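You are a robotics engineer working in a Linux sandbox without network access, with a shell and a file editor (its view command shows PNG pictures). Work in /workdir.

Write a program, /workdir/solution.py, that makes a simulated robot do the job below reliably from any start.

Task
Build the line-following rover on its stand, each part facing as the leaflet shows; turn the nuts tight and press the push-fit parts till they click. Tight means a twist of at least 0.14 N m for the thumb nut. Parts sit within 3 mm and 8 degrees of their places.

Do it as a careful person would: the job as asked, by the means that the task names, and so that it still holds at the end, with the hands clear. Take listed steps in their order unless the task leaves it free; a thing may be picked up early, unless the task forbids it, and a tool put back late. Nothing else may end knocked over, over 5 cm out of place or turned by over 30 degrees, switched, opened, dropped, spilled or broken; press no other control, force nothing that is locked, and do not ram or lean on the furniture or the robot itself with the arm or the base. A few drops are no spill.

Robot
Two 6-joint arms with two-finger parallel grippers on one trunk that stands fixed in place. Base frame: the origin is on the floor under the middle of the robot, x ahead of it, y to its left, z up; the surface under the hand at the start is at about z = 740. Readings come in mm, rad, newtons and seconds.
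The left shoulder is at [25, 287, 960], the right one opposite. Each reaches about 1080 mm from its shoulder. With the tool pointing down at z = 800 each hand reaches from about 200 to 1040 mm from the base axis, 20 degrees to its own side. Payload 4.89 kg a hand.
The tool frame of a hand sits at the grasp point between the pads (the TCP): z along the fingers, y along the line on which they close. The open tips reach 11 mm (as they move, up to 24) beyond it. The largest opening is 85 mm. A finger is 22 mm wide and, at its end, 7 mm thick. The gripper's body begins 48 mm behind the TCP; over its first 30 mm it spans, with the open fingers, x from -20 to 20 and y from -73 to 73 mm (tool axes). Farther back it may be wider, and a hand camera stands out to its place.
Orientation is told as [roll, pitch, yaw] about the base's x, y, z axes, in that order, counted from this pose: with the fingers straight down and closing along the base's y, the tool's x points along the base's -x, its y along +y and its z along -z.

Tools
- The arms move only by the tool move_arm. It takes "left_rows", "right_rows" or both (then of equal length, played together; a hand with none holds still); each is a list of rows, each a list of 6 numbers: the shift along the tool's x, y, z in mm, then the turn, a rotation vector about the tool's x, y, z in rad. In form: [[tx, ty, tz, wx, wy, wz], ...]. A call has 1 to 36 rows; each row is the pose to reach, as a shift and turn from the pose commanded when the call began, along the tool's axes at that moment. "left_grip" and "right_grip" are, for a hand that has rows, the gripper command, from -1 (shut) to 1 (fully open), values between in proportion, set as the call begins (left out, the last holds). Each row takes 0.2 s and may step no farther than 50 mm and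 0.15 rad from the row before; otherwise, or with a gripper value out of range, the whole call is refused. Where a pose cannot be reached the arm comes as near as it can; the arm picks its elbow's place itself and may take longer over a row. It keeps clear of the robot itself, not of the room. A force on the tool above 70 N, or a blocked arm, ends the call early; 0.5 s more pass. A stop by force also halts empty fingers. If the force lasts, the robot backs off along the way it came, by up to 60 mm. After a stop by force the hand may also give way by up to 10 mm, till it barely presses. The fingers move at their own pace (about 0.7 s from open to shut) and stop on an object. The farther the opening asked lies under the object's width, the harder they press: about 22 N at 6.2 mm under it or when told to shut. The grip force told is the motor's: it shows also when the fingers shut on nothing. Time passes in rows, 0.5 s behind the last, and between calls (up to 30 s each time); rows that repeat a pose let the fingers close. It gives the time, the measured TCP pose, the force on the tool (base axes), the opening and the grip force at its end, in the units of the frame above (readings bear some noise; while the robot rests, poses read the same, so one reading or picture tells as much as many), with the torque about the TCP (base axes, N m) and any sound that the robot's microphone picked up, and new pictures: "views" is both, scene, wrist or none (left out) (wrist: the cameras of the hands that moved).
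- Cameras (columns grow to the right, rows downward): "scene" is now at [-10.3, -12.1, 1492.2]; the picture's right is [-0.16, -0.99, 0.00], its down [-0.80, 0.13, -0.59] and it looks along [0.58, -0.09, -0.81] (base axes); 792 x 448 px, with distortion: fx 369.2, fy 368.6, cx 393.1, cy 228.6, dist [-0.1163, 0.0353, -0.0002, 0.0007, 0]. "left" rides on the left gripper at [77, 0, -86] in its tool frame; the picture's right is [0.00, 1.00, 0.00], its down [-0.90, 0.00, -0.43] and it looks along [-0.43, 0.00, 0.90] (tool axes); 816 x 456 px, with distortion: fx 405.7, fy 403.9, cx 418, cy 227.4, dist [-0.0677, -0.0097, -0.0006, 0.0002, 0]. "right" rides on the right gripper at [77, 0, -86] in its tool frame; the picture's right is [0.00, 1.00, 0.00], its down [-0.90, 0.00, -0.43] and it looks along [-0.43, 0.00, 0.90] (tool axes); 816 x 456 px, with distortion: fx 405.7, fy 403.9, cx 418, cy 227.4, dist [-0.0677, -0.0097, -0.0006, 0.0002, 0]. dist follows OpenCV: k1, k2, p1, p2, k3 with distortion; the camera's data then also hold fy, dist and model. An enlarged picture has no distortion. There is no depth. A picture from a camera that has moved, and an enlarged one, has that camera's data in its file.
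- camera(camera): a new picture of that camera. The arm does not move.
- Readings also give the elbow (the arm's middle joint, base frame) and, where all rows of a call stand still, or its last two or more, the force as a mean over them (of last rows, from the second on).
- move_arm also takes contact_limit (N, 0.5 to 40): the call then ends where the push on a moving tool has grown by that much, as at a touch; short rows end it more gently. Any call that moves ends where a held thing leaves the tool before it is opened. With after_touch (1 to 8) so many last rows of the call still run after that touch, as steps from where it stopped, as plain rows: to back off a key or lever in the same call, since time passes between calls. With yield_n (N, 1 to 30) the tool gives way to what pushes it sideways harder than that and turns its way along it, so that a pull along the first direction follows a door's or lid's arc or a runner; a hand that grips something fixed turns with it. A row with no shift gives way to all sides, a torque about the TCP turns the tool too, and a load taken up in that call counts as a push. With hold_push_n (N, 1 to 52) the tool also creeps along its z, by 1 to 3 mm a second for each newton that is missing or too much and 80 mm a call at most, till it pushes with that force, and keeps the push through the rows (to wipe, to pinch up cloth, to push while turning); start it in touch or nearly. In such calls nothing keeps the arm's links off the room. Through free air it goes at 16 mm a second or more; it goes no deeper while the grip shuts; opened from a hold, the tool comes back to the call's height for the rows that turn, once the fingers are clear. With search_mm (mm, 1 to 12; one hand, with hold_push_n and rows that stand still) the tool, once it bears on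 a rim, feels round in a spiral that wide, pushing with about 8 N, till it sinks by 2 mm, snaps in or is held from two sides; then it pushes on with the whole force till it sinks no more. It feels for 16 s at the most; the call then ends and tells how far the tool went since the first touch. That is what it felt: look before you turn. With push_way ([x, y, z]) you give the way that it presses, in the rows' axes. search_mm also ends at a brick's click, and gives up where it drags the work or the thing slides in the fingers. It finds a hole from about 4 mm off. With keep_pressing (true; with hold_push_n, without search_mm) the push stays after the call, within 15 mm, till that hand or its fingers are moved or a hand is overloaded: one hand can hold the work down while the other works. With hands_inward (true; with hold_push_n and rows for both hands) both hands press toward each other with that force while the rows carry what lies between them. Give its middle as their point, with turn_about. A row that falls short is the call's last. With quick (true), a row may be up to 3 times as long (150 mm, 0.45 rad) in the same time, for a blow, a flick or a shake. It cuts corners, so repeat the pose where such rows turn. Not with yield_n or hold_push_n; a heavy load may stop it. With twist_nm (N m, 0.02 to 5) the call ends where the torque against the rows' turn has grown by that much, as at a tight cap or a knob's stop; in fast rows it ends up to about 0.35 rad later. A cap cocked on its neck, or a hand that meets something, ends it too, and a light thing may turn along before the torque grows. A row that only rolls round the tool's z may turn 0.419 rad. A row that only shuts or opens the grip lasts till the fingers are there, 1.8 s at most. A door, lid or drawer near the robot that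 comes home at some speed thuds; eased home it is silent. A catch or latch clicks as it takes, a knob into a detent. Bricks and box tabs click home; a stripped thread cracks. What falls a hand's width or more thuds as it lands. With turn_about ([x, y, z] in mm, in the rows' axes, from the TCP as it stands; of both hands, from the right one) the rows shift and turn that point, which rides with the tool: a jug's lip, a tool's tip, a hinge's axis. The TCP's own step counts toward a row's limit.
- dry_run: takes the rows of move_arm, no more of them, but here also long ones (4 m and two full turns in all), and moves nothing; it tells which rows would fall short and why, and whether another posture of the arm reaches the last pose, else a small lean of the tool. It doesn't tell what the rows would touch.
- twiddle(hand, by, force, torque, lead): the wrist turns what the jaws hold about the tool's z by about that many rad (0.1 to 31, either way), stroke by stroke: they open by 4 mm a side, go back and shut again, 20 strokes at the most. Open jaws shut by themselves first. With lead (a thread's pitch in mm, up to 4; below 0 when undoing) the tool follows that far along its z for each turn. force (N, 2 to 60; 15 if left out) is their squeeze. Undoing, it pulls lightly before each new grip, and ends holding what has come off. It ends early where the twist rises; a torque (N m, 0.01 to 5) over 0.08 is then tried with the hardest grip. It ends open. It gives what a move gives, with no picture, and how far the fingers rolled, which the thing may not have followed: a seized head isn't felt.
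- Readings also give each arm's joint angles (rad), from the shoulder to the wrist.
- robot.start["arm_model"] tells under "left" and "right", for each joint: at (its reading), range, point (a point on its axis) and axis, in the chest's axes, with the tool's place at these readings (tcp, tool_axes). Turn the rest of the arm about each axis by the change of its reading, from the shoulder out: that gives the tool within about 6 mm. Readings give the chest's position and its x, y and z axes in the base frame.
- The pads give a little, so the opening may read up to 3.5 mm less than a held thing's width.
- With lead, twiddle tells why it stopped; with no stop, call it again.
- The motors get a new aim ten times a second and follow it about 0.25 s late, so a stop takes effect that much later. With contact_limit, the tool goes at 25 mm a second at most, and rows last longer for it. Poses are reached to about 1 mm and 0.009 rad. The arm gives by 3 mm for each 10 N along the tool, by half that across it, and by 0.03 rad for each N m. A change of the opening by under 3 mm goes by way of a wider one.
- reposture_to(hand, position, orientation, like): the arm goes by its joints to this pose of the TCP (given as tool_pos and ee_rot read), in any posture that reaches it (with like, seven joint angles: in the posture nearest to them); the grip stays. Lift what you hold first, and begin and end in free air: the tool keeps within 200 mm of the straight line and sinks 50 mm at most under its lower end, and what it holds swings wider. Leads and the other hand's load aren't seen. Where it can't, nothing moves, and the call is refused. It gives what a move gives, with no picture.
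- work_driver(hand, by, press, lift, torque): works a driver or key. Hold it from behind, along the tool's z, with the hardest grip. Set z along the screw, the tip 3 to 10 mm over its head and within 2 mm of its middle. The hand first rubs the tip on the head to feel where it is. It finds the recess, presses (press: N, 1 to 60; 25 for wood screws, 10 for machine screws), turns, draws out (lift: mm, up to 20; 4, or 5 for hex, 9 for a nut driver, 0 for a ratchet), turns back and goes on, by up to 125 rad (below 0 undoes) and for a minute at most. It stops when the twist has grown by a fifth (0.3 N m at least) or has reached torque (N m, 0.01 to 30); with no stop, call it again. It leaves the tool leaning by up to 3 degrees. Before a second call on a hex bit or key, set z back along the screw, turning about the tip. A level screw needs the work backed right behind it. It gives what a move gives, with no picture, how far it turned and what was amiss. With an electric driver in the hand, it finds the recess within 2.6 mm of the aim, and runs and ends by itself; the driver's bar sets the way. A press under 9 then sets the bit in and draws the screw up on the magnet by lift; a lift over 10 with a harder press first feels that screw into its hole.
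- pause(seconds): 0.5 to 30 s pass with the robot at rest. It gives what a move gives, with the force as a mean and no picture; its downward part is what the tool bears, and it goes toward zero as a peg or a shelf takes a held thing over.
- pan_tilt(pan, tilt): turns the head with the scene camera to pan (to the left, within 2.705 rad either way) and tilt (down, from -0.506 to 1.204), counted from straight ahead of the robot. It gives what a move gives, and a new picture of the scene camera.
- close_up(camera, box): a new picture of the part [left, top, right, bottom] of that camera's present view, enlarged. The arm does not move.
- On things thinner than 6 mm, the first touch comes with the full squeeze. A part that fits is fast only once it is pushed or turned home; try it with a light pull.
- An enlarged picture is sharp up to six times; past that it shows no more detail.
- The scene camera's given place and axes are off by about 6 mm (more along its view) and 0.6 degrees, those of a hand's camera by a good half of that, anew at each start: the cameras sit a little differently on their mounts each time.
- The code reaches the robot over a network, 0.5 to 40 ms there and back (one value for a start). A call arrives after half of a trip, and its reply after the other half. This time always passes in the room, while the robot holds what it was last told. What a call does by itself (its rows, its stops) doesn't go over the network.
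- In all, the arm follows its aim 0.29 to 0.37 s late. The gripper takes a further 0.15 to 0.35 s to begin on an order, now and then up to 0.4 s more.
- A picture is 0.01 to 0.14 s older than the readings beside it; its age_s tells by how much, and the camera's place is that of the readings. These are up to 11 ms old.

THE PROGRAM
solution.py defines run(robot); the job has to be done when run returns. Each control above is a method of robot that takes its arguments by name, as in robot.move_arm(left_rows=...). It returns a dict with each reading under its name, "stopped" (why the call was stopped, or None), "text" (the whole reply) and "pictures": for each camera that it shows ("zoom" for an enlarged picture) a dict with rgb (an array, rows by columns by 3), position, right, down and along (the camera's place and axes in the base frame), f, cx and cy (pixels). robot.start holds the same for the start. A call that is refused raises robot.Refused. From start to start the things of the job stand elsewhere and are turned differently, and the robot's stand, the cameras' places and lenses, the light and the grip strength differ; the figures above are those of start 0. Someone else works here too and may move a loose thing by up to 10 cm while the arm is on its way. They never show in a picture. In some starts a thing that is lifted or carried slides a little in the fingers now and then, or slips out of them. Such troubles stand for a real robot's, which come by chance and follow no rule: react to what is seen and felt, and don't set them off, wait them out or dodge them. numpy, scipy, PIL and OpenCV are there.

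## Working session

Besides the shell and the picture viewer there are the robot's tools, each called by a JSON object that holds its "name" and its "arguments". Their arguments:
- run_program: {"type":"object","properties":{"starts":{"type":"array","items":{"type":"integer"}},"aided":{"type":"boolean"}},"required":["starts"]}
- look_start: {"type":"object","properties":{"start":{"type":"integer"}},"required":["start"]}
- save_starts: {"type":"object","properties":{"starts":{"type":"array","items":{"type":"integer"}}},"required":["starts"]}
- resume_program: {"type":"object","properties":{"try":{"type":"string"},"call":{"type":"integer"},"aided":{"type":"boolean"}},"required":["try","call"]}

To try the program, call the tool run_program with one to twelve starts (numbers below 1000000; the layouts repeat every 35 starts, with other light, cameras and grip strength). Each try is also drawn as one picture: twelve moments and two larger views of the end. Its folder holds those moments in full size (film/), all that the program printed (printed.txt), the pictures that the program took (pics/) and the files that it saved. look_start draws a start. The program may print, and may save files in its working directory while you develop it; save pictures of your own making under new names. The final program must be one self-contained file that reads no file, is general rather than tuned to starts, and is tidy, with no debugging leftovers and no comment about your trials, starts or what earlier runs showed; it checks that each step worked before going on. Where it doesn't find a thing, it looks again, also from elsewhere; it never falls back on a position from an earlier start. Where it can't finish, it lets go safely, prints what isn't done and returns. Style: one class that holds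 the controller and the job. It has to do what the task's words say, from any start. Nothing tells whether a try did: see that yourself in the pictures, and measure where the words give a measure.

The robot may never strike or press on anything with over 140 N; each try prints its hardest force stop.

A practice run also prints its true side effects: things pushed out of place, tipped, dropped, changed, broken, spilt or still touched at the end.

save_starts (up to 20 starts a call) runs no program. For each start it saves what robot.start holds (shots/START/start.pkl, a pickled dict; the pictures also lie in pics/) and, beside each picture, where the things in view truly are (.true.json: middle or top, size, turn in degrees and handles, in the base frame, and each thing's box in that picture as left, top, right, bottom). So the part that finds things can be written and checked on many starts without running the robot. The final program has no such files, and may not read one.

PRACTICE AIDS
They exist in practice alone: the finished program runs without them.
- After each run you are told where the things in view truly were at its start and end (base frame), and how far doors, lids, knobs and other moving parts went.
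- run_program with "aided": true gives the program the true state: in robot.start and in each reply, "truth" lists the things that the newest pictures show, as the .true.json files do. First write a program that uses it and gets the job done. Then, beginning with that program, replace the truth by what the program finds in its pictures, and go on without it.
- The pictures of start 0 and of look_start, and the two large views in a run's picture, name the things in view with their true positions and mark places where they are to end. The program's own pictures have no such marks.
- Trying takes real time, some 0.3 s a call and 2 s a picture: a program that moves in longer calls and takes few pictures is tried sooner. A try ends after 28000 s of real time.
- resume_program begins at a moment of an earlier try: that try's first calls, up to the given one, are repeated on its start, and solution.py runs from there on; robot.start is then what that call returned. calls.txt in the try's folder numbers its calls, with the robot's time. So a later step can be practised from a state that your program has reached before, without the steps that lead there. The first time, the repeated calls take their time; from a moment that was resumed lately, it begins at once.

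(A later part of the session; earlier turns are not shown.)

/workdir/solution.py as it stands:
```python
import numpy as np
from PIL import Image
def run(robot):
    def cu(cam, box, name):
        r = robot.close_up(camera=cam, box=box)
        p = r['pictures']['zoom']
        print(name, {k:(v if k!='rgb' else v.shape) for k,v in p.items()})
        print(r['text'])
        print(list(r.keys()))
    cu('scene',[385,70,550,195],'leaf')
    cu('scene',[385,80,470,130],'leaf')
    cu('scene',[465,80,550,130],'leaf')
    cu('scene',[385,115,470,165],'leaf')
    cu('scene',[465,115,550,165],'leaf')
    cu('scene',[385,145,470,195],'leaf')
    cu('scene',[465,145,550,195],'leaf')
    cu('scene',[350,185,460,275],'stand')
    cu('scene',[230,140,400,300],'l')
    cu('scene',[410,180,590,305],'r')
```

View /workdir/runs/003_start1/pics/001_zoom.png

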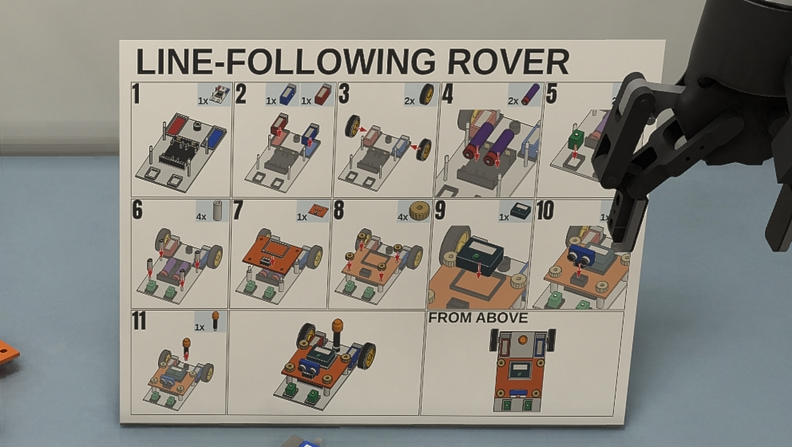

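View /workdir/runs/003_start1/pics/002_zoom.png

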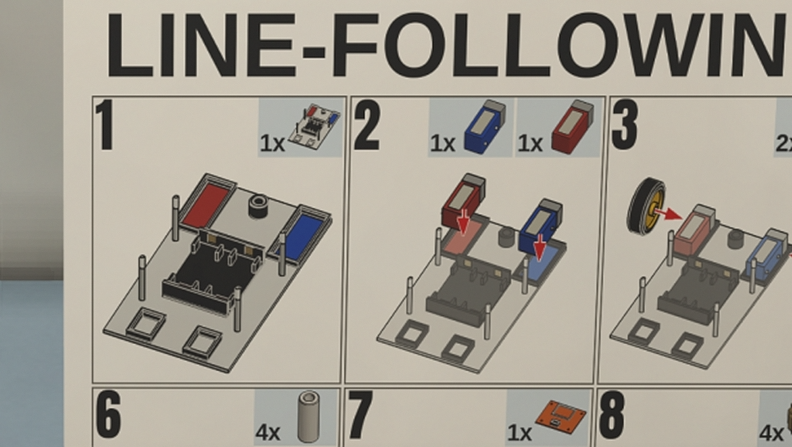

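View /workdir/runs/003_start1/pics/008_zoom.png

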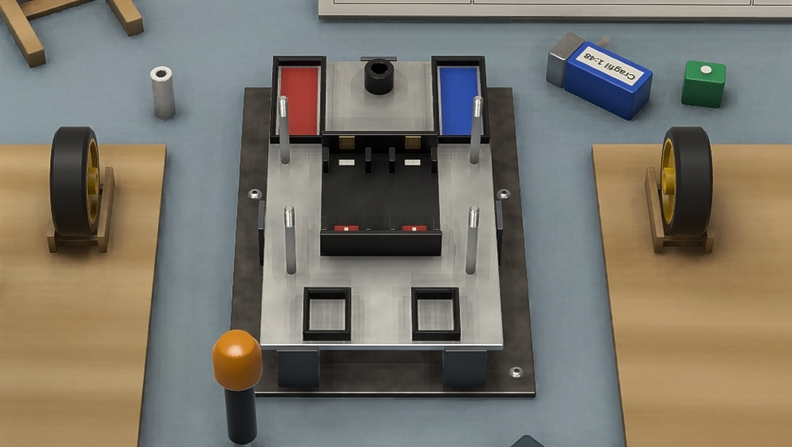

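View /workdir/runs/003_start1/film.png

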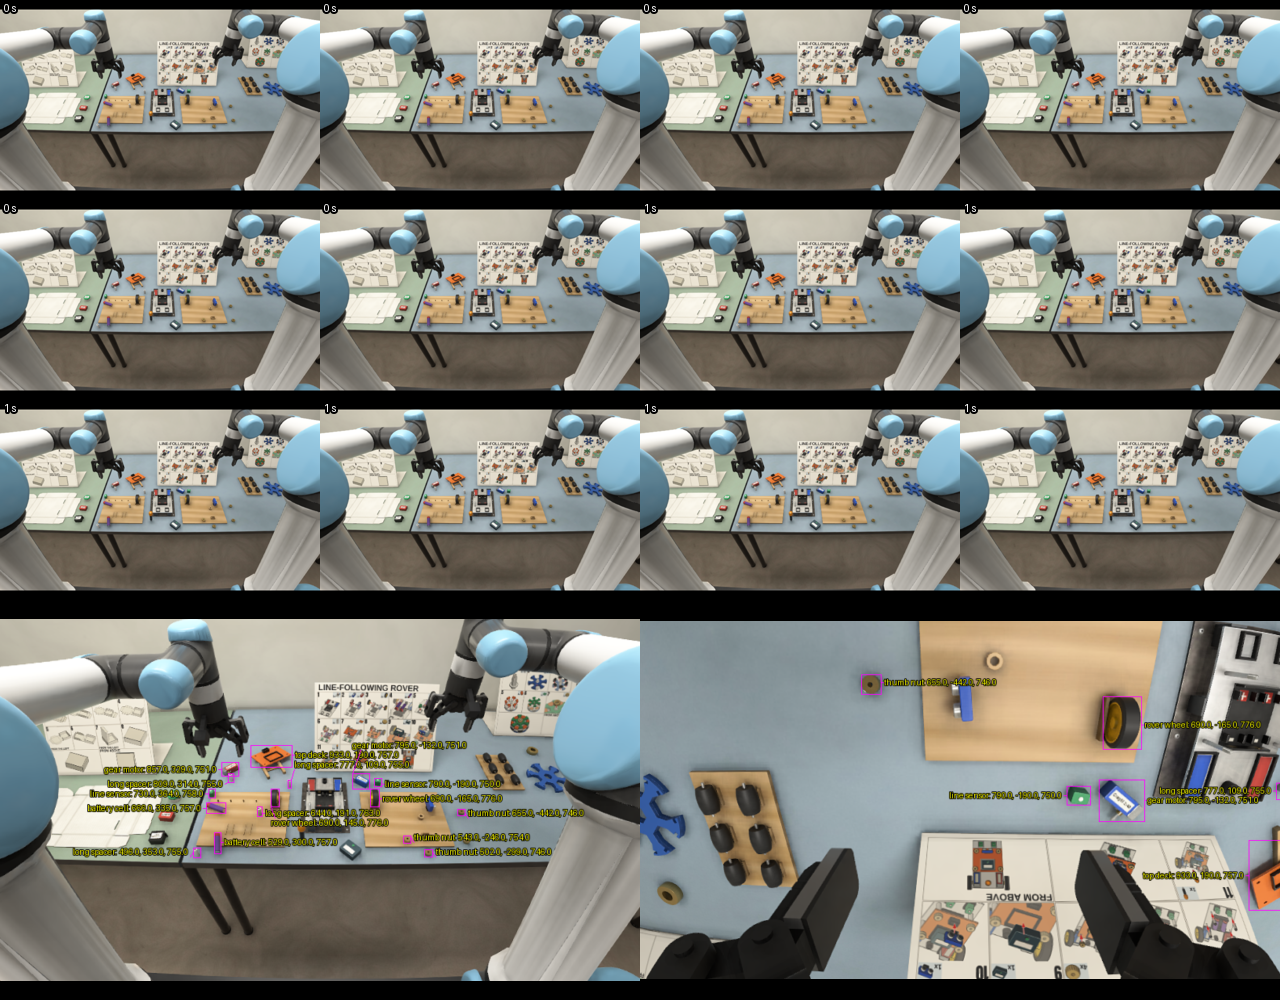

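View /workdir/runs/003_start1/pics/009_zoom.png

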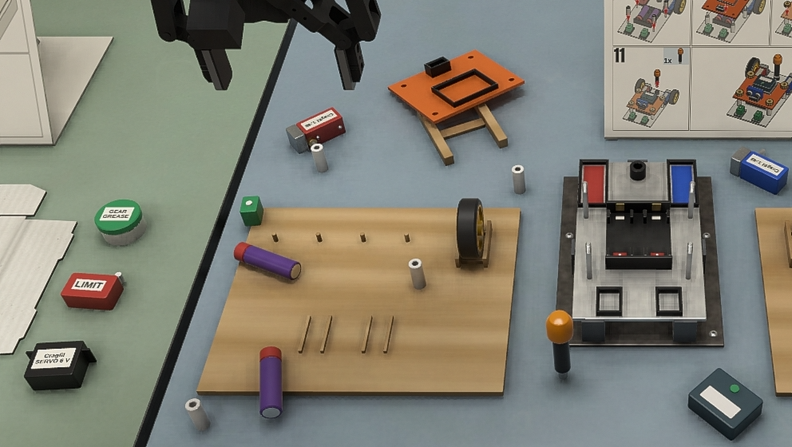

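View /workdir/runs/003_start1/pics/010_zoom.png

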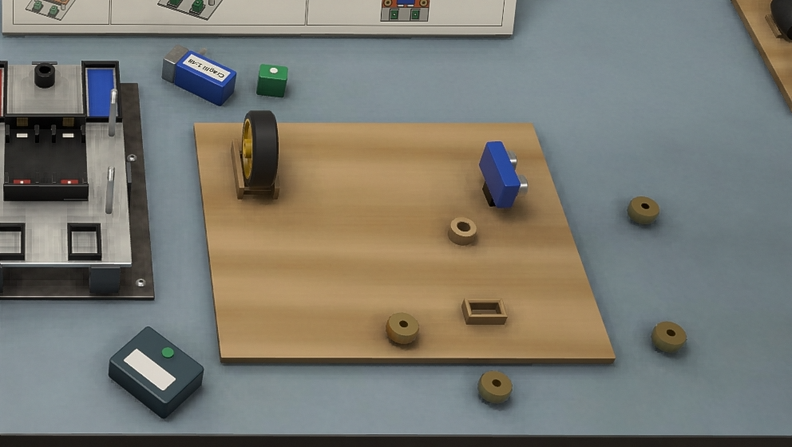

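```bash
cd /workdir; cat > show_truth.py <<'EOF'
import json,sys,pickle
for s in range(20):
    t=json.load(open(f'shots/{s}/pics/000_scene.true.json'))['things']
    st=pickle.load(open(f'shots/{s}/start.pkl','rb'))
    print('start',s,st['head pan, tilt'],st['left_tool_pos'],st['right_tool_pos'], st['chest position'])
    print('  ', '; '.join(f"{x['name'].split()[-1]} {[int(v) for v in x['centre']]} y{int(x['yaw'])} t{x['tilt']}" for x in t))
EOF
python3 show_truth.py
```

```text
start 0 [-0.157, 0.941] [538.5, 155.6, 1078.8] [557.4, -292.9, 1040.2] [0.1, 0.1, 960.0]
   spacer [440, 47, 755] y-31 t0; spacer [716, 307, 755] y11 t0; spacer [451, 333, 763] y57 t0; spacer [437, 86, 755] y141 t0; deck [841, 284, 755] y-81 t8; motor [400, 141, 750] y-52 t90; wheel [590, 145, 776] y-174 t90; sensor [436, 295, 758] y-158 t0; motor [495, -305, 759] y-179 t1; wheel [590, -165, 776] y-175 t90; sensor [397, -91, 750] y-79 t0; cell [644, 245, 757] y152 t0; cell [426, 0, 749] y-65 t0; nut [669, -150, 746] y-95 t0; nut [555, -357, 754] y36 t0; nut [677, -315, 746] y-126 t0
start 1 [0.002, 0.827] [613.6, 246.6, 1016.4] [697.5, -331.2, 1034.5] [0.0, -0.0, 960.0]
   spacer [809, 314, 755] y93 t0; spacer [644, 191, 763] y-118 t0; spacer [777, 109, 755] y-159 t0; spacer [496, 353, 755] y89 t0; deck [933, 190, 757] y129 t9; motor [857, 329, 751] y39 t0; wheel [690, 145, 776] y-177 t90; sensor [730, 364, 758] y-85 t0; motor [795, -132, 751] y-37 t0; wheel [690, -165, 776] y-174 t90; sensor [790, -190, 750] y-10 t0; cell [666, 335, 757] y156 t0; cell [529, 300, 757] y103 t0; nut [502, -299, 746] y64 t0; nut [543, -246, 754] y-30 t0; nut [655, -442, 746] y54 t0
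start 2 [0.15, 0.89] [506.2, 452.0, 1057.2] [596.2, -83.4, 1046.4] [-0.1, -0.1, 959.9]
   spacer [401, 312, 755] y-101 t0; spacer [427, 35, 755] y45 t0; spacer [453, 83, 755] y-135 t0; spacer [396, 251, 755] y-36 t0; deck [838, 353, 755] y51 t6; motor [529, 215, 759] y-169 t0; wheel [590, 245, 776] y-175 t90; sensor [559, 404, 758] y78 t0; motor [528, -10, 752] y-97 t4; wheel [590, -65, 776] y-175 t90; sensor [409, -165, 747] y-115 t90; cell [427, 181, 749] y-115 t0; cell [460, 481, 754] y-176 t10; nut [683, -170, 746] y21 t0; nut [539, -250, 754] y-31 t0; nut [476, -138, 754] y6 t0
start 3 [0.159, 0.784] [597.4, 420.2, 1106.4] [589.3, -97.7, 1089.9] [0.1, -0.1, 959.9]
   spacer [840, 514, 755] y-66 t0; spacer [586, 173, 755] y-90 t0; spacer [566, 506, 755] y109 t0; spacer [577, 306, 763] y3 t0; deck [998, 359, 755] y43 t6; motor [560, 129, 751] y103 t0; wheel [740, 295, 776] y-178 t90; sensor [889, 518, 750] y-20 t0; motor [562, -95, 757] y-69 t11; wheel [740, -15, 776] y-175 t90; sensor [843, -213, 750] y-27 t0; cell [869, 351, 749] y143 t169; cell [585, 448, 757] y15 t0; nut [548, -177, 746] y-9 t0; nut [833, 16, 746] y-108 t0; nut [590, 13, 754] y83 t0
start 4 [0.003, 0.841] [495.7, 399.4, 1038.6] [559.7, -31.5, 1061.7] [-0.1, 0.0, 959.8]
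   spacer [490, 364, 755] y-20 t0; spacer [488, 168, 755] y-24 t0; spacer [899, 146, 755] y98 t0; spacer [625, 421, 755] y23 t0; deck [837, 369, 748] y135 t0; motor [534, 377, 759] y9 t0; wheel [688, 194, 776] y-178 t90; sensor [742, 132, 747] y-63 t90; motor [642, -62, 756] y135 t12; wheel [690, -115, 776] y-175 t90; sensor [707, -285, 758] y111 t0; cell [526, 256, 757] y-18 t0; cell [587, 431, 754] y9 t9; nut [644, -167, 754] y58 t0; nut [601, -422, 746] y148 t0; nut [782, -51, 746] y104 t0
start 5 [-0.183, 0.93] [605.1, 215.4, 1109.9] [599.7, -276.1, 1023.0] [-0.1, -0.1, 959.9]
   spacer [692, 173, 755] y80 t0; spacer [490, 198, 763] y-45 t0; spacer [400, 225, 755] y74 t0; spacer [682, 325, 755] y160 t0; deck [791, 106, 758] y177 t7; motor [629, 40, 756] y122 t19; wheel [590, 95, 776] y-175 t90; sensor [411, 131, 750] y129 t0; motor [659, -403, 756] y130 t12; wheel [590, -215, 776] y-178 t90; sensor [692, -272, 750] y-134 t0; cell [434, -43, 749] y157 t0; cell [698, 211, 749] y-52 t29; nut [440, -304, 754] y10 t0; nut [523, -147, 746] y173 t0; nut [619, -157, 746] y-62 t0
start 6 [-0.154, 0.934] [534.0, 170.6, 1095.9] [632.5, -412.3, 1044.7] [0.0, -0.0, 960.0]
   spacer [582, 40, 755] y-30 t0; spacer [724, 80, 755] y-56 t0; spacer [410, 250, 746] y89 t90; spacer [843, 217, 755] y-78 t0; deck [727, 163, 760] y-172 t0; motor [441, 158, 759] y-18 t0; wheel [590, 95, 776] y-177 t90; sensor [784, 268, 750] y-43 t0; motor [425, -145, 755] y58 t26; wheel [575, -209, 776] y-176 t90; sensor [510, -458, 747] y-55 t90; cell [509, 298, 757] y58 t0; cell [447, 69, 757] y15 t0; nut [671, -356, 746] y93 t0; nut [528, -319, 754] y-132 t0; nut [729, -451, 746] y-44 t0
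start 7 [0.023, 0.826] [577.6, 334.6, 1027.5] [550.1, -108.8, 1025.1] [-0.1, 0.1, 959.8]
   spacer [649, 334, 763] y45 t0; spacer [620, 116, 763] y102 t0; spacer [620, 81, 755] y-139 t0; spacer [856, 57, 755] y-42 t0; deck [884, 196, 759] y163 t10; motor [528, 19, 751] y-121 t0; wheel [690, 145, 776] y-176 t90; sensor [507, 173, 747] y78 t90; motor [816, -208, 751] y-113 t0; wheel [690, -165, 776] y-172 t90; sensor [580, -267, 758] y-165 t0; cell [482, 374, 749] y-39 t36; cell [832, 335, 749] y-97 t0; nut [488, -275, 746] y-135 t0; nut [649, -448, 746] y76 t0; nut [827, -109, 746] y101 t0
start 8 [-0.063, 0.866] [553.4, 87.9, 1057.8] [652.2, -404.3, 1063.4] [-0.2, 0.1, 959.9]
   spacer [692, -121, 755] y-25 t0; spacer [886, 220, 755] y-98 t0; spacer [654, 164, 755] y-30 t0; spacer [878, 184, 755] y-19 t0; deck [787, 152, 760] y178 t0; motor [426, 292, 759] y32 t0; wheel [582, 142, 776] y-174 t90; sensor [511, 340, 758] y-133 t0; motor [560, -318, 759] y-45 t0; wheel [566, -160, 776] y-177 t90; sensor [520, -223, 758] y-25 t0; cell [643, 310, 754] y-106 t10; cell [440, 76, 754] y-155 t10; nut [435, -60, 746] y-152 t0; nut [643, -107, 746] y-24 t0; nut [751, -171, 746] y-154 t0
start 9 [0.007, 0.883] [660.7, 348.1, 1010.5] [543.8, -136.3, 1065.4] [0.1, -0.1, 960.1]
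   spacer [762, 44, 755] y129 t0; spacer [487, 435, 763] y65 t0; spacer [480, 377, 763] y165 t0; spacer [873, 312, 755] y42 t0; deck [778, 287, 760] y-12 t0; motor [537, 448, 759] y140 t0; wheel [640, 245, 776] y-177 t90; sensor [435, 263, 750] y176 t0; motor [480, 44, 751] y-61 t0; wheel [640, -65, 776] y-174 t90; sensor [504, -123, 758] y86 t0; cell [747, 402, 749] y162 t0; cell [544, 173, 749] y90 t144; nut [605, -145, 754] y150 t0; nut [596, -190, 754] y75 t0; nut [658, -351, 746] y-71 t0
start 10 [0.054, 0.866] [535.1, 167.0, 1060.4] [625.4, -202.4, 1022.4] [-0.0, 0.0, 960.1]
   spacer [757, 106, 755] y-150 t0; spacer [451, 74, 755] y-50 t0; spacer [458, 275, 755] y-149 t0; spacer [573, 337, 763] y116 t0; deck [772, 202, 760] y93 t0; motor [903, 254, 751] y83 t0; wheel [640, 145, 776] y-177 t90; sensor [438, 144, 750] y-94 t0; motor [559, -448, 751] y133 t0; wheel [640, -165, 776] y-174 t90; sensor [476, -424, 750] y-16 t0; cell [484, 347, 757] y-153 t0; cell [643, 326, 757] y60 t0; nut [512, -227, 754] y68 t0; nut [733, -432, 746] y116 t0; nut [463, -228, 751] y91 t90
start 11 [-0.009, 0.799] [518.8, 212.7, 1109.6] [614.5, -236.6, 1011.5] [0.2, -0.1, 960.0]
   spacer [794, 106, 763] y-28 t0; spacer [795, 269, 763] y158 t0; spacer [566, 355, 755] y65 t0; spacer [675, 190, 763] y47 t0; deck [945, 321, 754] y-109 t6; motor [709, 392, 751] y174 t0; wheel [755, 142, 776] y-171 t90; sensor [734, 195, 758] y90 t0; motor [559, -163, 755] y20 t12; wheel [744, -174, 776] y178 t90; sensor [533, -307, 750] y-69 t0; cell [719, 109, 757] y-91 t0; cell [713, 253, 757] y-149 t0; nut [583, 2, 746] y157 t0; nut [587, -44, 746] y101 t0; nut [594, -377, 754] y2 t0
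start 12 [-0.028, 0.892] [605.1, 490.9, 1006.9] [545.7, -128.4, 1101.4] [-0.2, -0.1, 960.0]
   spacer [454, 447, 755] y69 t0; spacer [442, 340, 755] y82 t0; spacer [692, 437, 763] y-17 t0; spacer [767, 382, 755] y125 t0; deck [881, 261, 758] y-165 t8; motor [759, 443, 751] y-108 t0; wheel [653, 238, 776] y-175 t90; sensor [496, 107, 750] y-26 t0; motor [474, 5, 751] y80 t0; wheel [640, -65, 776] y-175 t90; sensor [761, -255, 750] y29 t0; cell [504, 464, 755] y-2 t11; cell [500, 272, 757] y-29 t0; nut [523, -101, 754] y-64 t0; nut [629, 1, 746] y-55 t0; nut [457, -284, 746] y-66 t0
start 13 [-0.161, 0.864] [567.1, 270.7, 1047.8] [536.8, -161.4, 1110.8] [-0.1, 0.0, 960.0]
   spacer [933, 318, 755] y-79 t0; spacer [751, 343, 763] y-96 t0; spacer [529, 218, 755] y-108 t0; spacer [809, 222, 746] y86 t90; deck [876, 198, 760] y-90 t0; motor [578, 0, 751] y48 t0; wheel [738, 160, 776] y-175 t90; sensor [810, 285, 747] y-77 t90; motor [575, -313, 755] y85 t10; wheel [758, -173, 776] y-177 t90; sensor [867, -335, 750] y-20 t0; cell [981, 195, 749] y36 t0; cell [638, 193, 757] y-148 t0; nut [859, -247, 746] y-53 t0; nut [815, -264, 754] y-116 t0; nut [864, -186, 746] y92 t0
start 14 [0.009, 0.838] [681.5, 328.7, 1070.3] [651.0, -252.0, 1098.3] [0.1, -0.1, 960.1]
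   spacer [790, 173, 755] y118 t0; spacer [497, 272, 755] y-92 t0; spacer [730, 129, 755] y151 t0; spacer [654, 321, 763] y-127 t0; deck [931, 265, 757] y122 t7; motor [647, 397, 759] y-126 t0; wheel [693, 208, 776] y-174 t90; sensor [512, 34, 750] y-146 t0; motor [580, -125, 759] y-90 t0; wheel [690, -115, 776] y-177 t90; sensor [783, -107, 750] y73 t0; cell [806, 386, 749] y-56 t0; cell [539, 253, 757] y123 t0; nut [796, -317, 746] y-3 t0; nut [558, -68, 750] y30 t54; nut [514, -78, 746] y-85 t0
start 15 [-0.166, 0.831] [563.9, 226.2, 1020.3] [581.3, -250.5, 1086.2] [0.1, 0.1, 960.0]
   spacer [734, 254, 763] y-34 t0; spacer [860, 225, 755] y-56 t0; spacer [975, 201, 755] y52 t0; spacer [834, 75, 746] y-80 t90; deck [1012, 89, 755] y-175 t7; motor [569, -11, 751] y-44 t0; wheel [762, 82, 776] y-180 t90; sensor [620, 299, 758] y47 t0; motor [745, -161, 755] y102 t28; wheel [740, -215, 776] y-177 t90; sensor [682, -473, 750] y166 t0; cell [536, 151, 749] y47 t18; cell [658, 289, 757] y-173 t0; nut [734, -486, 746] y173 t0; nut [760, -418, 754] y-17 t0; nut [842, -406, 746] y-11 t0
start 16 [-0.101, 0.824] [531.1, 179.1, 1020.1] [638.2, -210.6, 1048.9] [0.1, -0.3, 960.0]
   spacer [594, 214, 763] y138 t0; spacer [758, 239, 763] y-24 t0; spacer [797, 94, 746] y-91 t90; spacer [536, 141, 755] y111 t0; deck [928, 259, 755] y35 t6; motor [700, 192, 759] y-21 t0; wheel [727, 93, 776] y-180 t90; sensor [817, 242, 750] y-85 t0; motor [732, -462, 755] y161 t9; wheel [740, -215, 776] y-178 t90; sensor [702, -269, 758] y178 t0; cell [584, -46, 749] y-153 t0; cell [576, 279, 757] y-9 t0; nut [851, -229, 746] y-11 t0; nut [860, -170, 746] y-93 t0; nut [864, -357, 746] y115 t0
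start 17 [0.089, 0.782] [568.3, 378.5, 1016.5] [545.4, -130.1, 1084.1] [0.0, -0.3, 959.9]
   spacer [749, 246, 755] y-61 t0; spacer [654, 215, 755] y55 t0; spacer [819, 226, 755] y-20 t0; spacer [810, 397, 763] y-1 t0; deck [969, 395, 760] y-61 t0; motor [654, 331, 759] y78 t0; wheel [792, 301, 776] y-173 t90; sensor [600, 202, 750] y-111 t0; motor [792, -166, 759] y-95 t0; wheel [790, -15, 776] y-175 t90; sensor [806, -123, 758] y76 t0; cell [623, 140, 749] y37 t0; cell [729, 478, 757] y141 t0; nut [603, -58, 746] y-136 t0; nut [892, -64, 746] y134 t0; nut [647, 50, 746] y38 t0
start 18 [0.136, 0.827] [725.4, 340.9, 1007.6] [536.3, -163.3, 1037.7] [-0.2, 0.2, 960.1]
   spacer [739, 399, 763] y-156 t0; spacer [553, 292, 763] y28 t0; spacer [777, 317, 755] y71 t0; spacer [505, 306, 746] y-88 t90; deck [984, 247, 756] y174 t8; motor [523, 246, 759] y-90 t0; wheel [685, 223, 776] y-177 t90; sensor [806, 436, 750] y-44 t0; motor [520, -285, 758] y146 t18; wheel [690, -65, 776] y-178 t90; sensor [816, -102, 750] y17 t0; cell [593, 424, 757] y-28 t0; cell [525, 120, 749] y-160 t0; nut [617, -145, 754] y-36 t0; nut [662, -119, 754] y-170 t0; nut [781, -275, 746] y99 t0
start 19 [-0.073, 0.853] [599.5, 338.8, 1042.4] [657.3, -117.4, 1006.8] [-0.1, -0.1, 959.8]
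   spacer [628, 340, 763] y-149 t0; spacer [863, 303, 755] y-102 t0; spacer [689, 306, 763] y-4 t0; spacer [703, 202, 763] y178 t0; deck [954, 269, 755] y71 t7; motor [618, 152, 759] y164 t0; wheel [756, 144, 776] y-177 t90; sensor [589, 62, 750] y47 t0; motor [581, -23, 751] y11 t0; wheel [740, -165, 776] y-175 t90; sensor [668, -376, 758] y16 t0; cell [706, 83, 749] y111 t102; cell [544, 335, 749] y-26 t0; nut [576, -224, 754] y53 t0; nut [828, -103, 746] y42 t0; nut [657, -114, 746] y179 t0
```

```bash
mkdir -p /workdir/dev; cd /workdir; cat > dev/base0.py <<'EOF'
import numpy as np, pickle, time, os
from scipy.spatial.transform import Rotation as Rot
R0 = np.diag([-1.0, 1.0, -1.0])
def rpy(r,p,y): return Rot.from_euler('xyz',[r,p,y]).as_matrix()@R0
class B:
    def __init__(s, robot):
        s.robot=robot; s.r=robot.start
        s.cmd={h:s.pose(h) for h in ('left','right')}
    def pose(s,h):
        return np.array(s.r[h+'_tool_pos'],float), rpy(*s.r[h+'_ee_rot'])
    def rows(s,h,p,R,step=45,rstep=0.14):
        p0,Rc=s.cmd[h]
        d=Rc.T@(np.array(p,float)-p0); w=Rot.from_matrix(Rc.T@R).as_rotvec()
        n=int(max(1,np.ceil(np.linalg.norm(d)/step),np.ceil(np.linalg.norm(w)/rstep)))
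        return [list(map(float,np.r_[d,w]*(i+1)/n)) for i in range(n)]
    def go(s,h,p,R,grip=None,hold=1,step=45,**kw):
        rows=s.rows(h,p,R,step); rows+= [rows[-1]]*hold
        a={h+'_rows':rows}
        if grip is not None: a[h+'_grip']=grip
        s.r=s.robot.move_arm(**a,**kw)
        s.cmd[h]=(np.array(p,float),R)
        if s.r['stopped']:
            print('STOP',s.r['stopped']); s.cmd[h]=s.pose(h)
        return s.r
    def err(s,h):
        p,R=s.pose(h); pc,Rc=s.cmd[h]
        return np.round(p-pc,2), np.round(Rot.from_matrix(R@Rc.T).as_rotvec(),4)
EOF
cat dev/base0.py > solution.py; cat >> solution.py <<'EOF'
def run(robot):
    print(os.getcwd(), os.listdir('.'), os.path.exists('/workdir/dev'), os.cpu_count())
    b=B(robot)
    t=time.time()
    b.go('left',[560,380,1050],rpy(0,0,0)); print(b.err('left'), time.time()-t)
    # leaflet
    for p in ([800,-100,1000],[800,-220,1000]):
        t=time.time()
        r=b.go('right',p,rpy(0,-0.55,0),views='wrist'); print(b.err('right'), time.time()-t)
        print(r['text'])
        for box in ([100,0,420,180],[400,0,720,180],[100,150,420,330],[400,150,720,330]):
            t=time.time()
            robot.close_up(camera='right',box=box); print(time.time()-t)
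    for p,R in (([760,-10,930],rpy(0,0,0)),([740,-10,900],rpy(0,0.44,0)),([700,-100,900],rpy(0,0,1.57)),([600,-10,900],rpy(0,-0.4,0))):
        r=b.go('right',p,R,views='wrist'); print(b.err('right'))
        print(r['text'])
EOF
```

```text
(no output)
```

{"name": "run_program", "arguments": {"starts": [1]}}

```text
start 1: the program ran to its end; ended at 16 s after 15 calls; force stops 0; side effects: none; picture: runs/004_start1/film.png
truly, at the start (base frame, mm): long spacer middle [809.0, 314.0, 755.0], turned 93.0 degrees; long spacer middle [644.0, 191.0, 763.0], turned -118.0 degrees; long spacer middle [777.0, 109.0, 755.0], turned -159.0 degrees; long spacer middle [496.0, 353.0, 755.0], turned 89.0 degrees; top deck middle [933.0, 190.0, 757.0], turned 129.0 degrees; gear motor middle [857.0, 329.0, 751.0], turned 39.0 degrees; rover wheel middle [690.0, 145.0, 776.0], turned -177.0 degrees; line sensor middle [730.0, 364.0, 758.0], turned -85.0 degrees; gear motor middle [795.0, -132.0, 751.0], turned -37.0 degrees; rover wheel middle [690.0, -165.0, 776.0], turned -174.0 degrees; line sensor middle [790.0, -190.0, 750.0], turned -10.0 degrees; battery cell middle [666.0, 335.0, 757.0], turned 156.0 degrees; battery cell middle [529.0, 300.0, 757.0], turned 103.0 degrees; thumb nut middle [502.0, -299.0, 746.0], turned 64.0 degrees; thumb nut middle [543.0, -246.0, 754.0], turned -30.0 degrees; thumb nut middle [655.0, -442.0, 746.0], turned 54.0 degrees
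truly, at the end (base frame, mm): long spacer middle [809.0, 314.0, 755.0], turned 93.0 degrees; long spacer middle [644.0, 191.0, 763.0], turned -118.0 degrees; long spacer middle [777.0, 109.0, 755.0], turned -159.0 degrees; long spacer middle [496.0, 353.0, 755.0], turned 89.0 degrees; top deck middle [933.0, 190.0, 757.0], turned 129.0 degrees; gear motor middle [857.0, 329.0, 751.0], turned 39.0 degrees; rover wheel middle [690.0, 145.0, 776.0], turned -177.0 degrees; line sensor middle [730.0, 364.0, 758.0], turned -85.0 degrees; gear motor middle [795.0, -132.0, 751.0], turned -37.0 degrees; rover wheel middle [690.0, -165.0, 776.0], turned -174.0 degrees; line sensor middle [790.0, -190.0, 750.0], turned -10.0 degrees; battery cell middle [666.0, 335.0, 757.0], turned 156.0 degrees; battery cell middle [529.0, 300.0, 757.0], turned 103.0 degrees; thumb nut middle [502.0, -299.0, 746.0], turned 64.0 degrees; thumb nut middle [543.0, -246.0, 754.0], turned -30.0 degrees; thumb nut middle [655.0, -442.0, 746.0], turned 54.0 degrees

time: 9.1
left_tool_pos: [562.8, 378.5, 1049.9]
left_ee_rot: [0.0, 0.0, 0.002]
left_wrist_force: [-0.4, 0.1, 0.0]
left_ft_torque: [-0.04, -0.02, 0.03]
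left_width: 85.1
left_gripper_force: 0.1
left_joint angles: [-0.187, 0.012, 0.0, 1.798, 1.812, 1.571, -0.187]
left_elbow: [66.9, 413.9, 1385.2]
right_tool_pos: [739.6, -10.5, 900.9]
right_ee_rot: [0.0, 0.438, -0.003]
right_wrist_force: [-0.4, -1.3, -0.6]
right_ft_torque: [0.0, -0.01, 0.0]
right_width: 85.2
right_gripper_force: 0.1
right_joint angles: [0.33, 1.164, 0.0, 0.325, 1.072, 1.431, 0.304]
right_elbow: [425.5, -289.0, 1126.2]
right joints allow a turn about the tool's z of: [2.618, -3.316]
chest position: [0.0, -0.0, 960.0]
chest axes: [[1.0, 0.0, 0.0], [0.0, 1.0, 0.0], [0.0, 0.0, 1.0]]
head pan, tilt: [0.002, 0.827]
(array([ 0.2, -0.8,  0.5]), array([ 0.002, -0.002, -0.003]))
time: 12.3
left_tool_pos: [562.8, 378.6, 1049.9]
left_ee_rot: [0.0, 0.0, 0.002]
left_wrist_force: [-0.1, -0.1, -0.1]
left_ft_torque: [0.02, 0.03, 0.01]
left_width: 85.1
left_gripper_force: 0.0
left_joint angles: [-0.187, 0.012, 0.0, 1.798, 1.812, 1.571, -0.187]
left_elbow: [66.9, 413.9, 1385.2]
right_tool_pos: [700.2, -100.8, 900.5]
right_ee_rot: [-0.002, -0.002, 1.567]
right_wrist_force: [0.4, 0.6, -0.1]
right_ft_torque: [0.0, 0.02, -0.02]
right_width: 85.2
right_gripper_force: 0.0
right_joint angles: [0.274, 0.618, 0.0, 1.386, 2.005, 1.569, -1.295]
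right_elbow: [293.8, -348.9, 1306.8]
right joints allow a turn about the tool's z of: [4.363, -1.745]
chest position: [0.0, -0.0, 960.0]
chest axes: [[1.0, -0.0001, 0.0], [0.0001, 1.0, 0.0], [0.0, 0.0, 1.0]]
head pan, tilt: [0.002, 0.827]
(array([-0.2, -1.1,  0.1]), array([ 0.   ,  0.002, -0.003]))
time: 15.6
left_tool_pos: [562.7, 378.7, 1049.9]
left_ee_rot: [0.0, 0.0, 0.002]
left_wrist_force: [-0.5, 0.2, 0.2]
left_ft_torque: [0.04, 0.0, 0.0]
left_width: 85.1
left_gripper_force: 0.0
left_joint angles: [-0.187, 0.012, 0.0, 1.798, 1.812, 1.571, -0.187]
left_elbow: [65.9, 416.0, 1387.1]
right_tool_pos: [599.8, -11.1, 900.1]
right_ee_rot: [0.0, -0.398, -0.003]
right_wrist_force: [-0.2, -0.3, -0.3]
right_ft_torque: [0.02, -0.01, 0.01]
right_width: 85.2
right_gripper_force: 0.1
right_joint angles: [0.52, 0.473, 0.0, 1.787, 2.609, 1.766, 0.489]
right_elbow: [224.6, -316.8, 1338.5]
right joints allow a turn about the tool's z of: [2.443, -3.491]
chest position: [-0.1, -0.1, 960.0]
chest axes: [[1.0, 0.0, 0.0001], [0.0, 1.0, 0.0001], [-0.0001, -0.0001, 1.0]]
head pan, tilt: [0.002, 0.827]
```

```bash
cd /workdir; grep -v -E "^(left|right|chest|head)" runs/004_start1/printed.txt | head -40; ls runs/004_start1/pics/*.png
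```

```text
/workdir/runs/004_start1 ['.link', 'solution.py', 'printed.txt', 'pics'] True 2
(array([ 2.8, -1.4, -0.3]), array([-0.001, -0.002,  0.002])) 0.7309391498565674
(array([ 0.5,  0.3, -1.2]), array([-0.0017,  0.002 ,  0.002 ])) 1.9219691753387451
time: 3.7
0.7999279499053955
0.7503726482391357
0.74642014503479
0.70269775390625
(array([-1.6,  0.8,  1.5]), array([-0.0017, -0.    ,  0.002 ])) 1.41953706741333
time: 5.4
0.6862564086914062
0.6346583366394043
0.73952317237854
0.6937198638916016
(array([-1.4,  0. ,  0.6]), array([ 0.002,  0.002, -0.002]))
time: 7.4
(array([-0.4, -0.5,  0.9]), array([-0.   , -0.002, -0.003]))
time: 9.1
(array([ 0.2, -0.8,  0.5]), array([ 0.002, -0.002, -0.003]))
time: 12.3
(array([-0.2, -1.1,  0.1]), array([ 0.   ,  0.002, -0.003]))
time: 15.6
runs/004_start1/pics/000_left.png
runs/004_start1/pics/000_right.png
runs/004_start1/pics/000_scene.png
runs/004_start1/pics/002_right.png
runs/004_start1/pics/003_zoom.png
runs/004_start1/pics/004_zoom.png
runs/004_start1/pics/005_zoom.png
runs/004_start1/pics/006_zoom.png
runs/004_start1/pics/007_right.png
runs/004_start1/pics/009_zoom.png
runs/004_start1/pics/010_zoom.png
runs/004_start1/pics/011_zoom.png
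runs/004_start1/pics/012_zoom.png
runs/004_start1/pics/013_right.png
runs/004_start1/pics/014_right.png
runs/004_start1/pics/015_right.png
runs/004_start1/pics/017_right.png
```

View /workdir/runs/004_start1/pics/002_right.png

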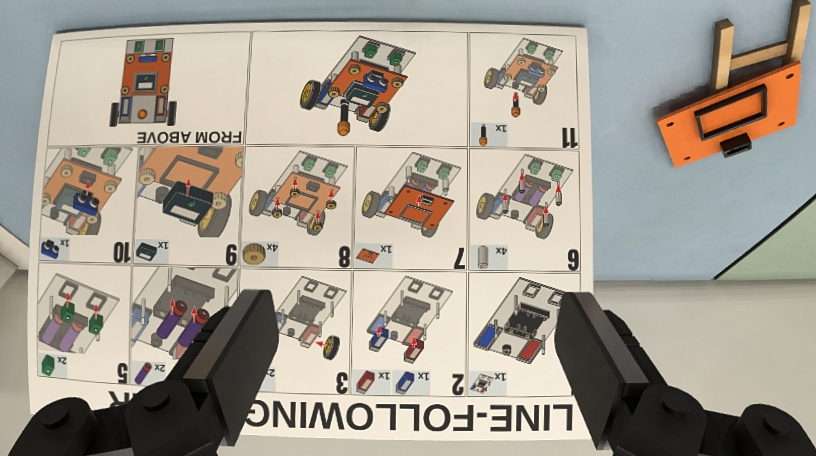

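```bash
cd /workdir; mkdir -p tmp; cat > dev/mont.py <<'EOF'
import sys,cv2,numpy as np
# usage: mont.py out cols scale rot files...
out=sys.argv[1]; cols=int(sys.argv[2]); sc=float(sys.argv[3]); rot=int(sys.argv[4])
ims=[cv2.imread(f) for f in sys.argv[5:]]
H=max(i.shape[0] for i in ims); W=max(i.shape[1] for i in ims)
t=[]
for f,i in zip(sys.argv[5:],ims):
    if rot: i=i[::-1,::-1]
    c=np.zeros((H,W,3),np.uint8); c[:i.shape[0],:i.shape[1]]=i
    c=cv2.resize(c,None,fx=sc,fy=sc,interpolation=cv2.INTER_AREA)
    cv2.putText(c,'/'.join(f.split('/')[-3:])[-28:].replace('pics/','').replace('.png',''),(2,12),0,0.4,(0,255,255),1)
    t.append(c)
while len(t)%cols: t.append(np.zeros_like(t[0]))
cv2.imwrite(out,np.vstack([np.hstack(t[i:i+cols]) for i in range(0,len(t),cols)]))
EOF
P=runs/004_start1/pics; python3 dev/mont.py tmp/a.png 2 1 1 $P/006_zoom.png $P/005_zoom.png $P/004_zoom.png $P/003_zoom.png;  python3 dev/mont.py tmp/b.png 2 1 0 $P/013_right.png $P/014_right.png $P/015_right.png $P/017_right.png
```

```text
(no output)
```

View /workdir/tmp/a.png

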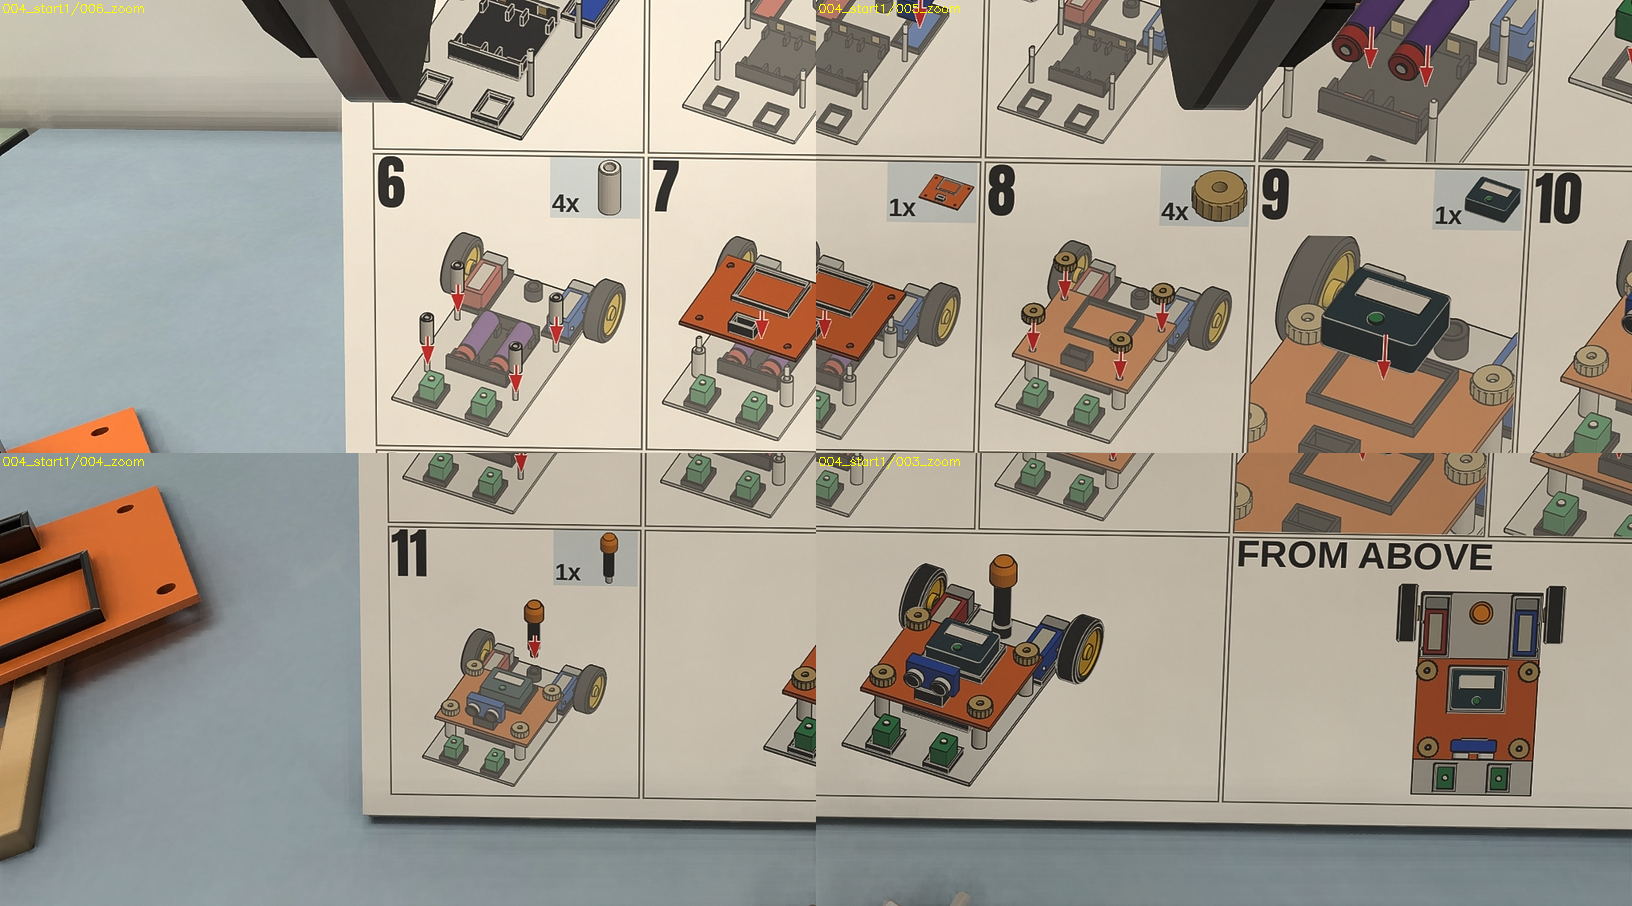

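View /workdir/tmp/b.png

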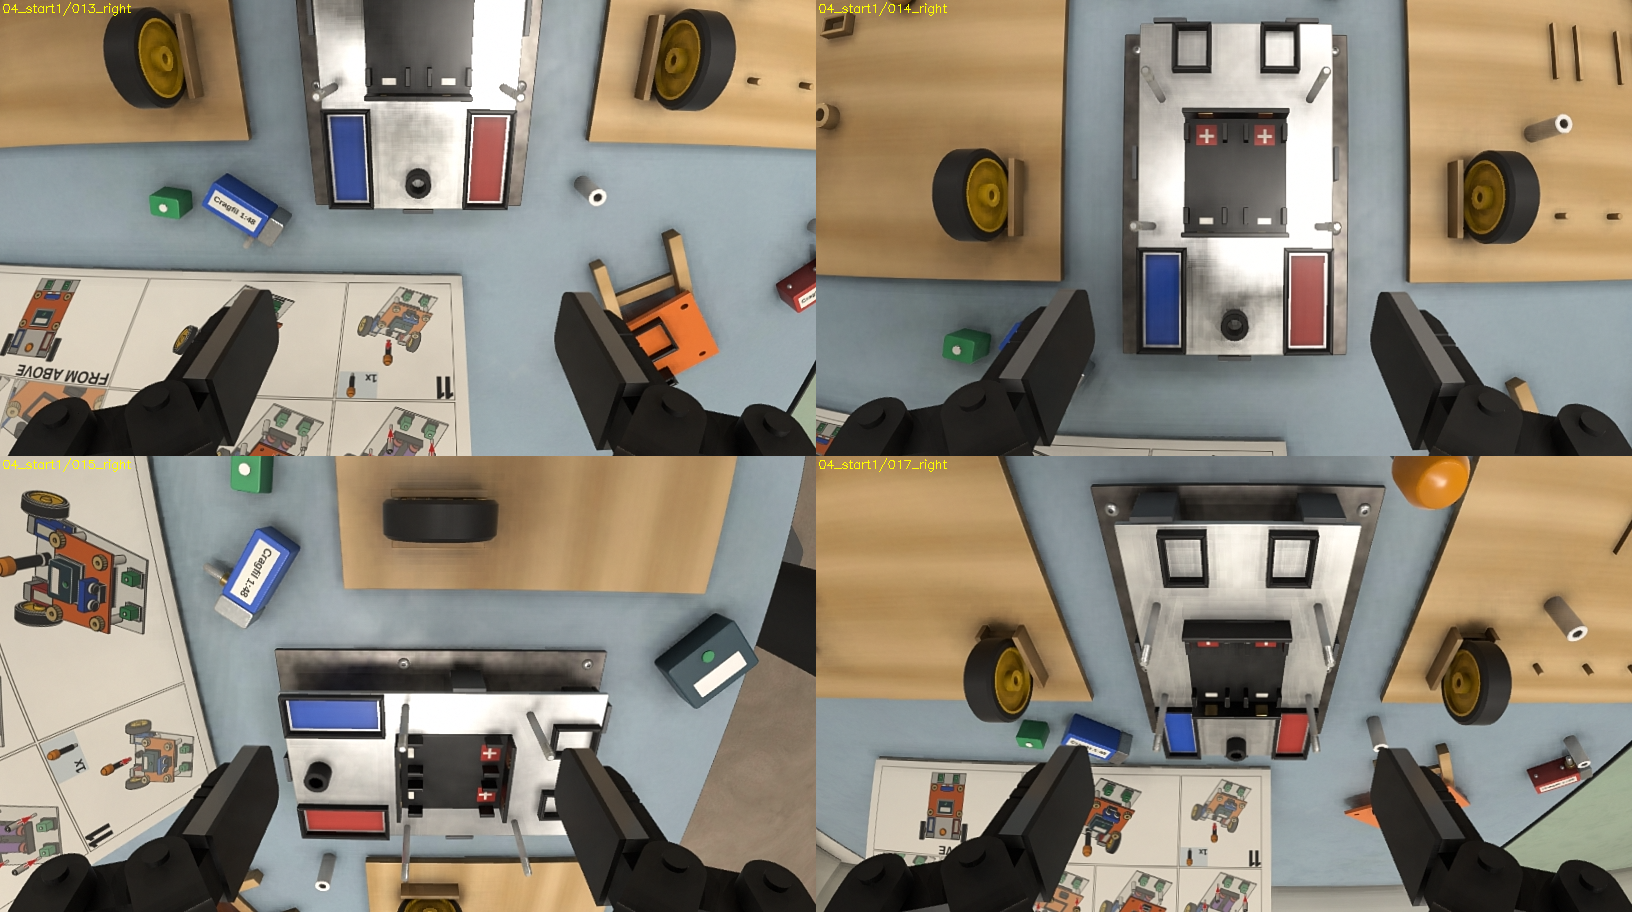

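```bash
cd /workdir; python3 -c "import torch" ; python3 -c "import sklearn"; python3 -c "import numba"; which gcc g++ cc; pip list 2>/dev/null | head -30
cat > dev/cam.py <<'EOF'
import numpy as np, json, cv2
class Cam:
    def __init__(s,d,rgb=None):
        s.p=np.array(d['position'],float); R=np.array([d['right'],d['down'],d['along']],float).T
        u,_,vt=np.linalg.svd(R); s.R=u@vt
        s.f=np.array([d['f'],d.get('fy',d['f'])]); s.c=np.array([d['cx'],d['cy']]); s.dist=np.array(d.get('dist',[0]*5),float)
        s.rgb=d.get('rgb',rgb)
    def K(s): return np.array([[s.f[0],0,s.c[0]],[0,s.f[1],s.c[1]],[0,0,1]])
    def proj(s,P):
        q=(np.atleast_2d(P)-s.p)@s.R; x=q[:,0]/q[:,2]; y=q[:,1]/q[:,2]; r=x*x+y*y
        k1,k2,p1,p2,k3=s.dist; g=1+r*(k1+r*(k2+r*k3))
        return np.c_[x*g+2*p1*x*y+p2*(r+2*x*x), y*g+p1*(r+2*y*y)+2*p2*x*y]*s.f+s.c
    def ray(s,uv):
        n=cv2.undistortPointsIter(np.atleast_2d(np.array(uv,float))[:,None],s.K(),s.dist,None,None,(3,30,1e-9))[:,0]
        return np.c_[n,np.ones(len(n))]@s.R.T
    def plane(s,uv,z):
        d=s.ray(uv); return s.p+d*((z-s.p[2])/d[:,2])[:,None]
def load(f):
    f=f.replace('.png','').replace('.json','')
    return Cam(json.load(open(f+'.json')),cv2.imread(f+'.png')[:,:,::-1].copy())
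EOF
python3 - <<'EOF'
import sys; sys.path.insert(0,'dev')
from cam import *
c=load('runs/003_start1/pics/010_zoom'); print(c.plane([[155,370],[500,175],[668,337],[402,328]],752))
c=load('runs/003_start1/pics/009_zoom'); print(c.plane([[562,370],[417,287]],741))
import glob
for f in sorted(glob.glob('runs/004_start1/pics/*right.json')): print(open(f).read()[:150])
EOF
grep -E "^right_(tool|ee)" runs/004_start1/printed.txt
```

```text
[[ 510.71128173  -91.39622315  752.        ]
 [ 686.57185519 -361.77062163  752.        ]
 [ 538.20177431 -439.59218522  752.        ]
 [ 545.28901476 -261.41185764  752.        ]]
[[551.84418449  47.22501941 741.        ]
 [647.10828706 186.37413205 741.        ]]
{"position": [621.9, -331.6, 1121.0], "right": [0.0001, 1.0, -0.0002], "down": [0.9025, 0.0, 0.4307], "along": [0.4307, -0.0002, -0.9025], "f": 405.7,
{"position": [691.2, -100.1, 1032.5], "right": [-0.0011, 1.0, -0.0023], "down": [0.5464, 0.0026, 0.8375], "along": [0.8375, -0.0003, -0.5464], "f": 40
{"position": [688.9, -219.8, 1035.1], "right": [-0.0014, 1.0, -0.0013], "down": [0.5444, 0.0018, 0.8389], "along": [0.8389, 0.0005, -0.5444], "f": 405
{"position": [682.8, -10.0, 1017.4], "right": [0.0028, 1.0, 0.0018], "down": [0.9029, -0.0033, 0.4297], "along": [0.4297, 0.0003, -0.9029], "f": 405.7
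{"position": [707.6, -10.5, 1011.8], "right": [0.004, 1.0, -0.0001], "down": [1.0, -0.004, 0.0079], "along": [0.0079, -0.0003, -1.0], "f": 405.7, "cx"
{"position": [701.0, -178.0, 986.9], "right": [-1.0, 0.004, -0.0025], "down": [0.0025, 0.9017, 0.4324], "along": [0.004, 0.4324, -0.9017], "f": 405.7,
{"position": [496.7, -10.8, 950.2], "right": [0.0039, 1.0, 0.0], "down": [0.6643, -0.0026, 0.7474], "along": [0.7474, -0.0029, -0.6643], "f": 405.7, "
right_tool_pos: [800.5, -99.7, 998.8]
right_ee_rot: [-0.002, -0.548, 0.003]
right_tool_pos: [798.4, -219.2, 1001.5]
right_ee_rot: [-0.002, -0.55, 0.003]
right_tool_pos: [758.6, -10.0, 930.6]
right_ee_rot: [0.002, 0.002, -0.002]
right_tool_pos: [739.6, -10.5, 900.9]
right_ee_rot: [0.0, 0.438, -0.003]
right_tool_pos: [700.2, -100.8, 900.5]
right_ee_rot: [-0.002, -0.002, 1.567]
right_tool_pos: [599.8, -11.1, 900.1]
right_ee_rot: [0.0, -0.398, -0.003]Traceback (most recent call last):
  File "<string>", line 1, in <module>
    import torch
ModuleNotFoundError: No module named 'torch'
Traceback (most recent call last):
  File "<string>", line 1, in <module>
    import sklearn
ModuleNotFoundError: No module named 'sklearn'
Traceback (most recent call last):
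  File "<string>", line 1, in <module>
    import numba
ModuleNotFoundError: No module named 'numba'
which: no gcc in (/usr/local/sbin:/usr/local/bin:/usr/sbin:/usr/bin:/sbin:/bin)
which: no g++ in (/usr/local/sbin:/usr/local/bin:/usr/sbin:/usr/bin:/sbin:/bin)
which: no cc in (/usr/local/sbin:/usr/local/bin:/usr/sbin:/usr/bin:/sbin:/bin)
```

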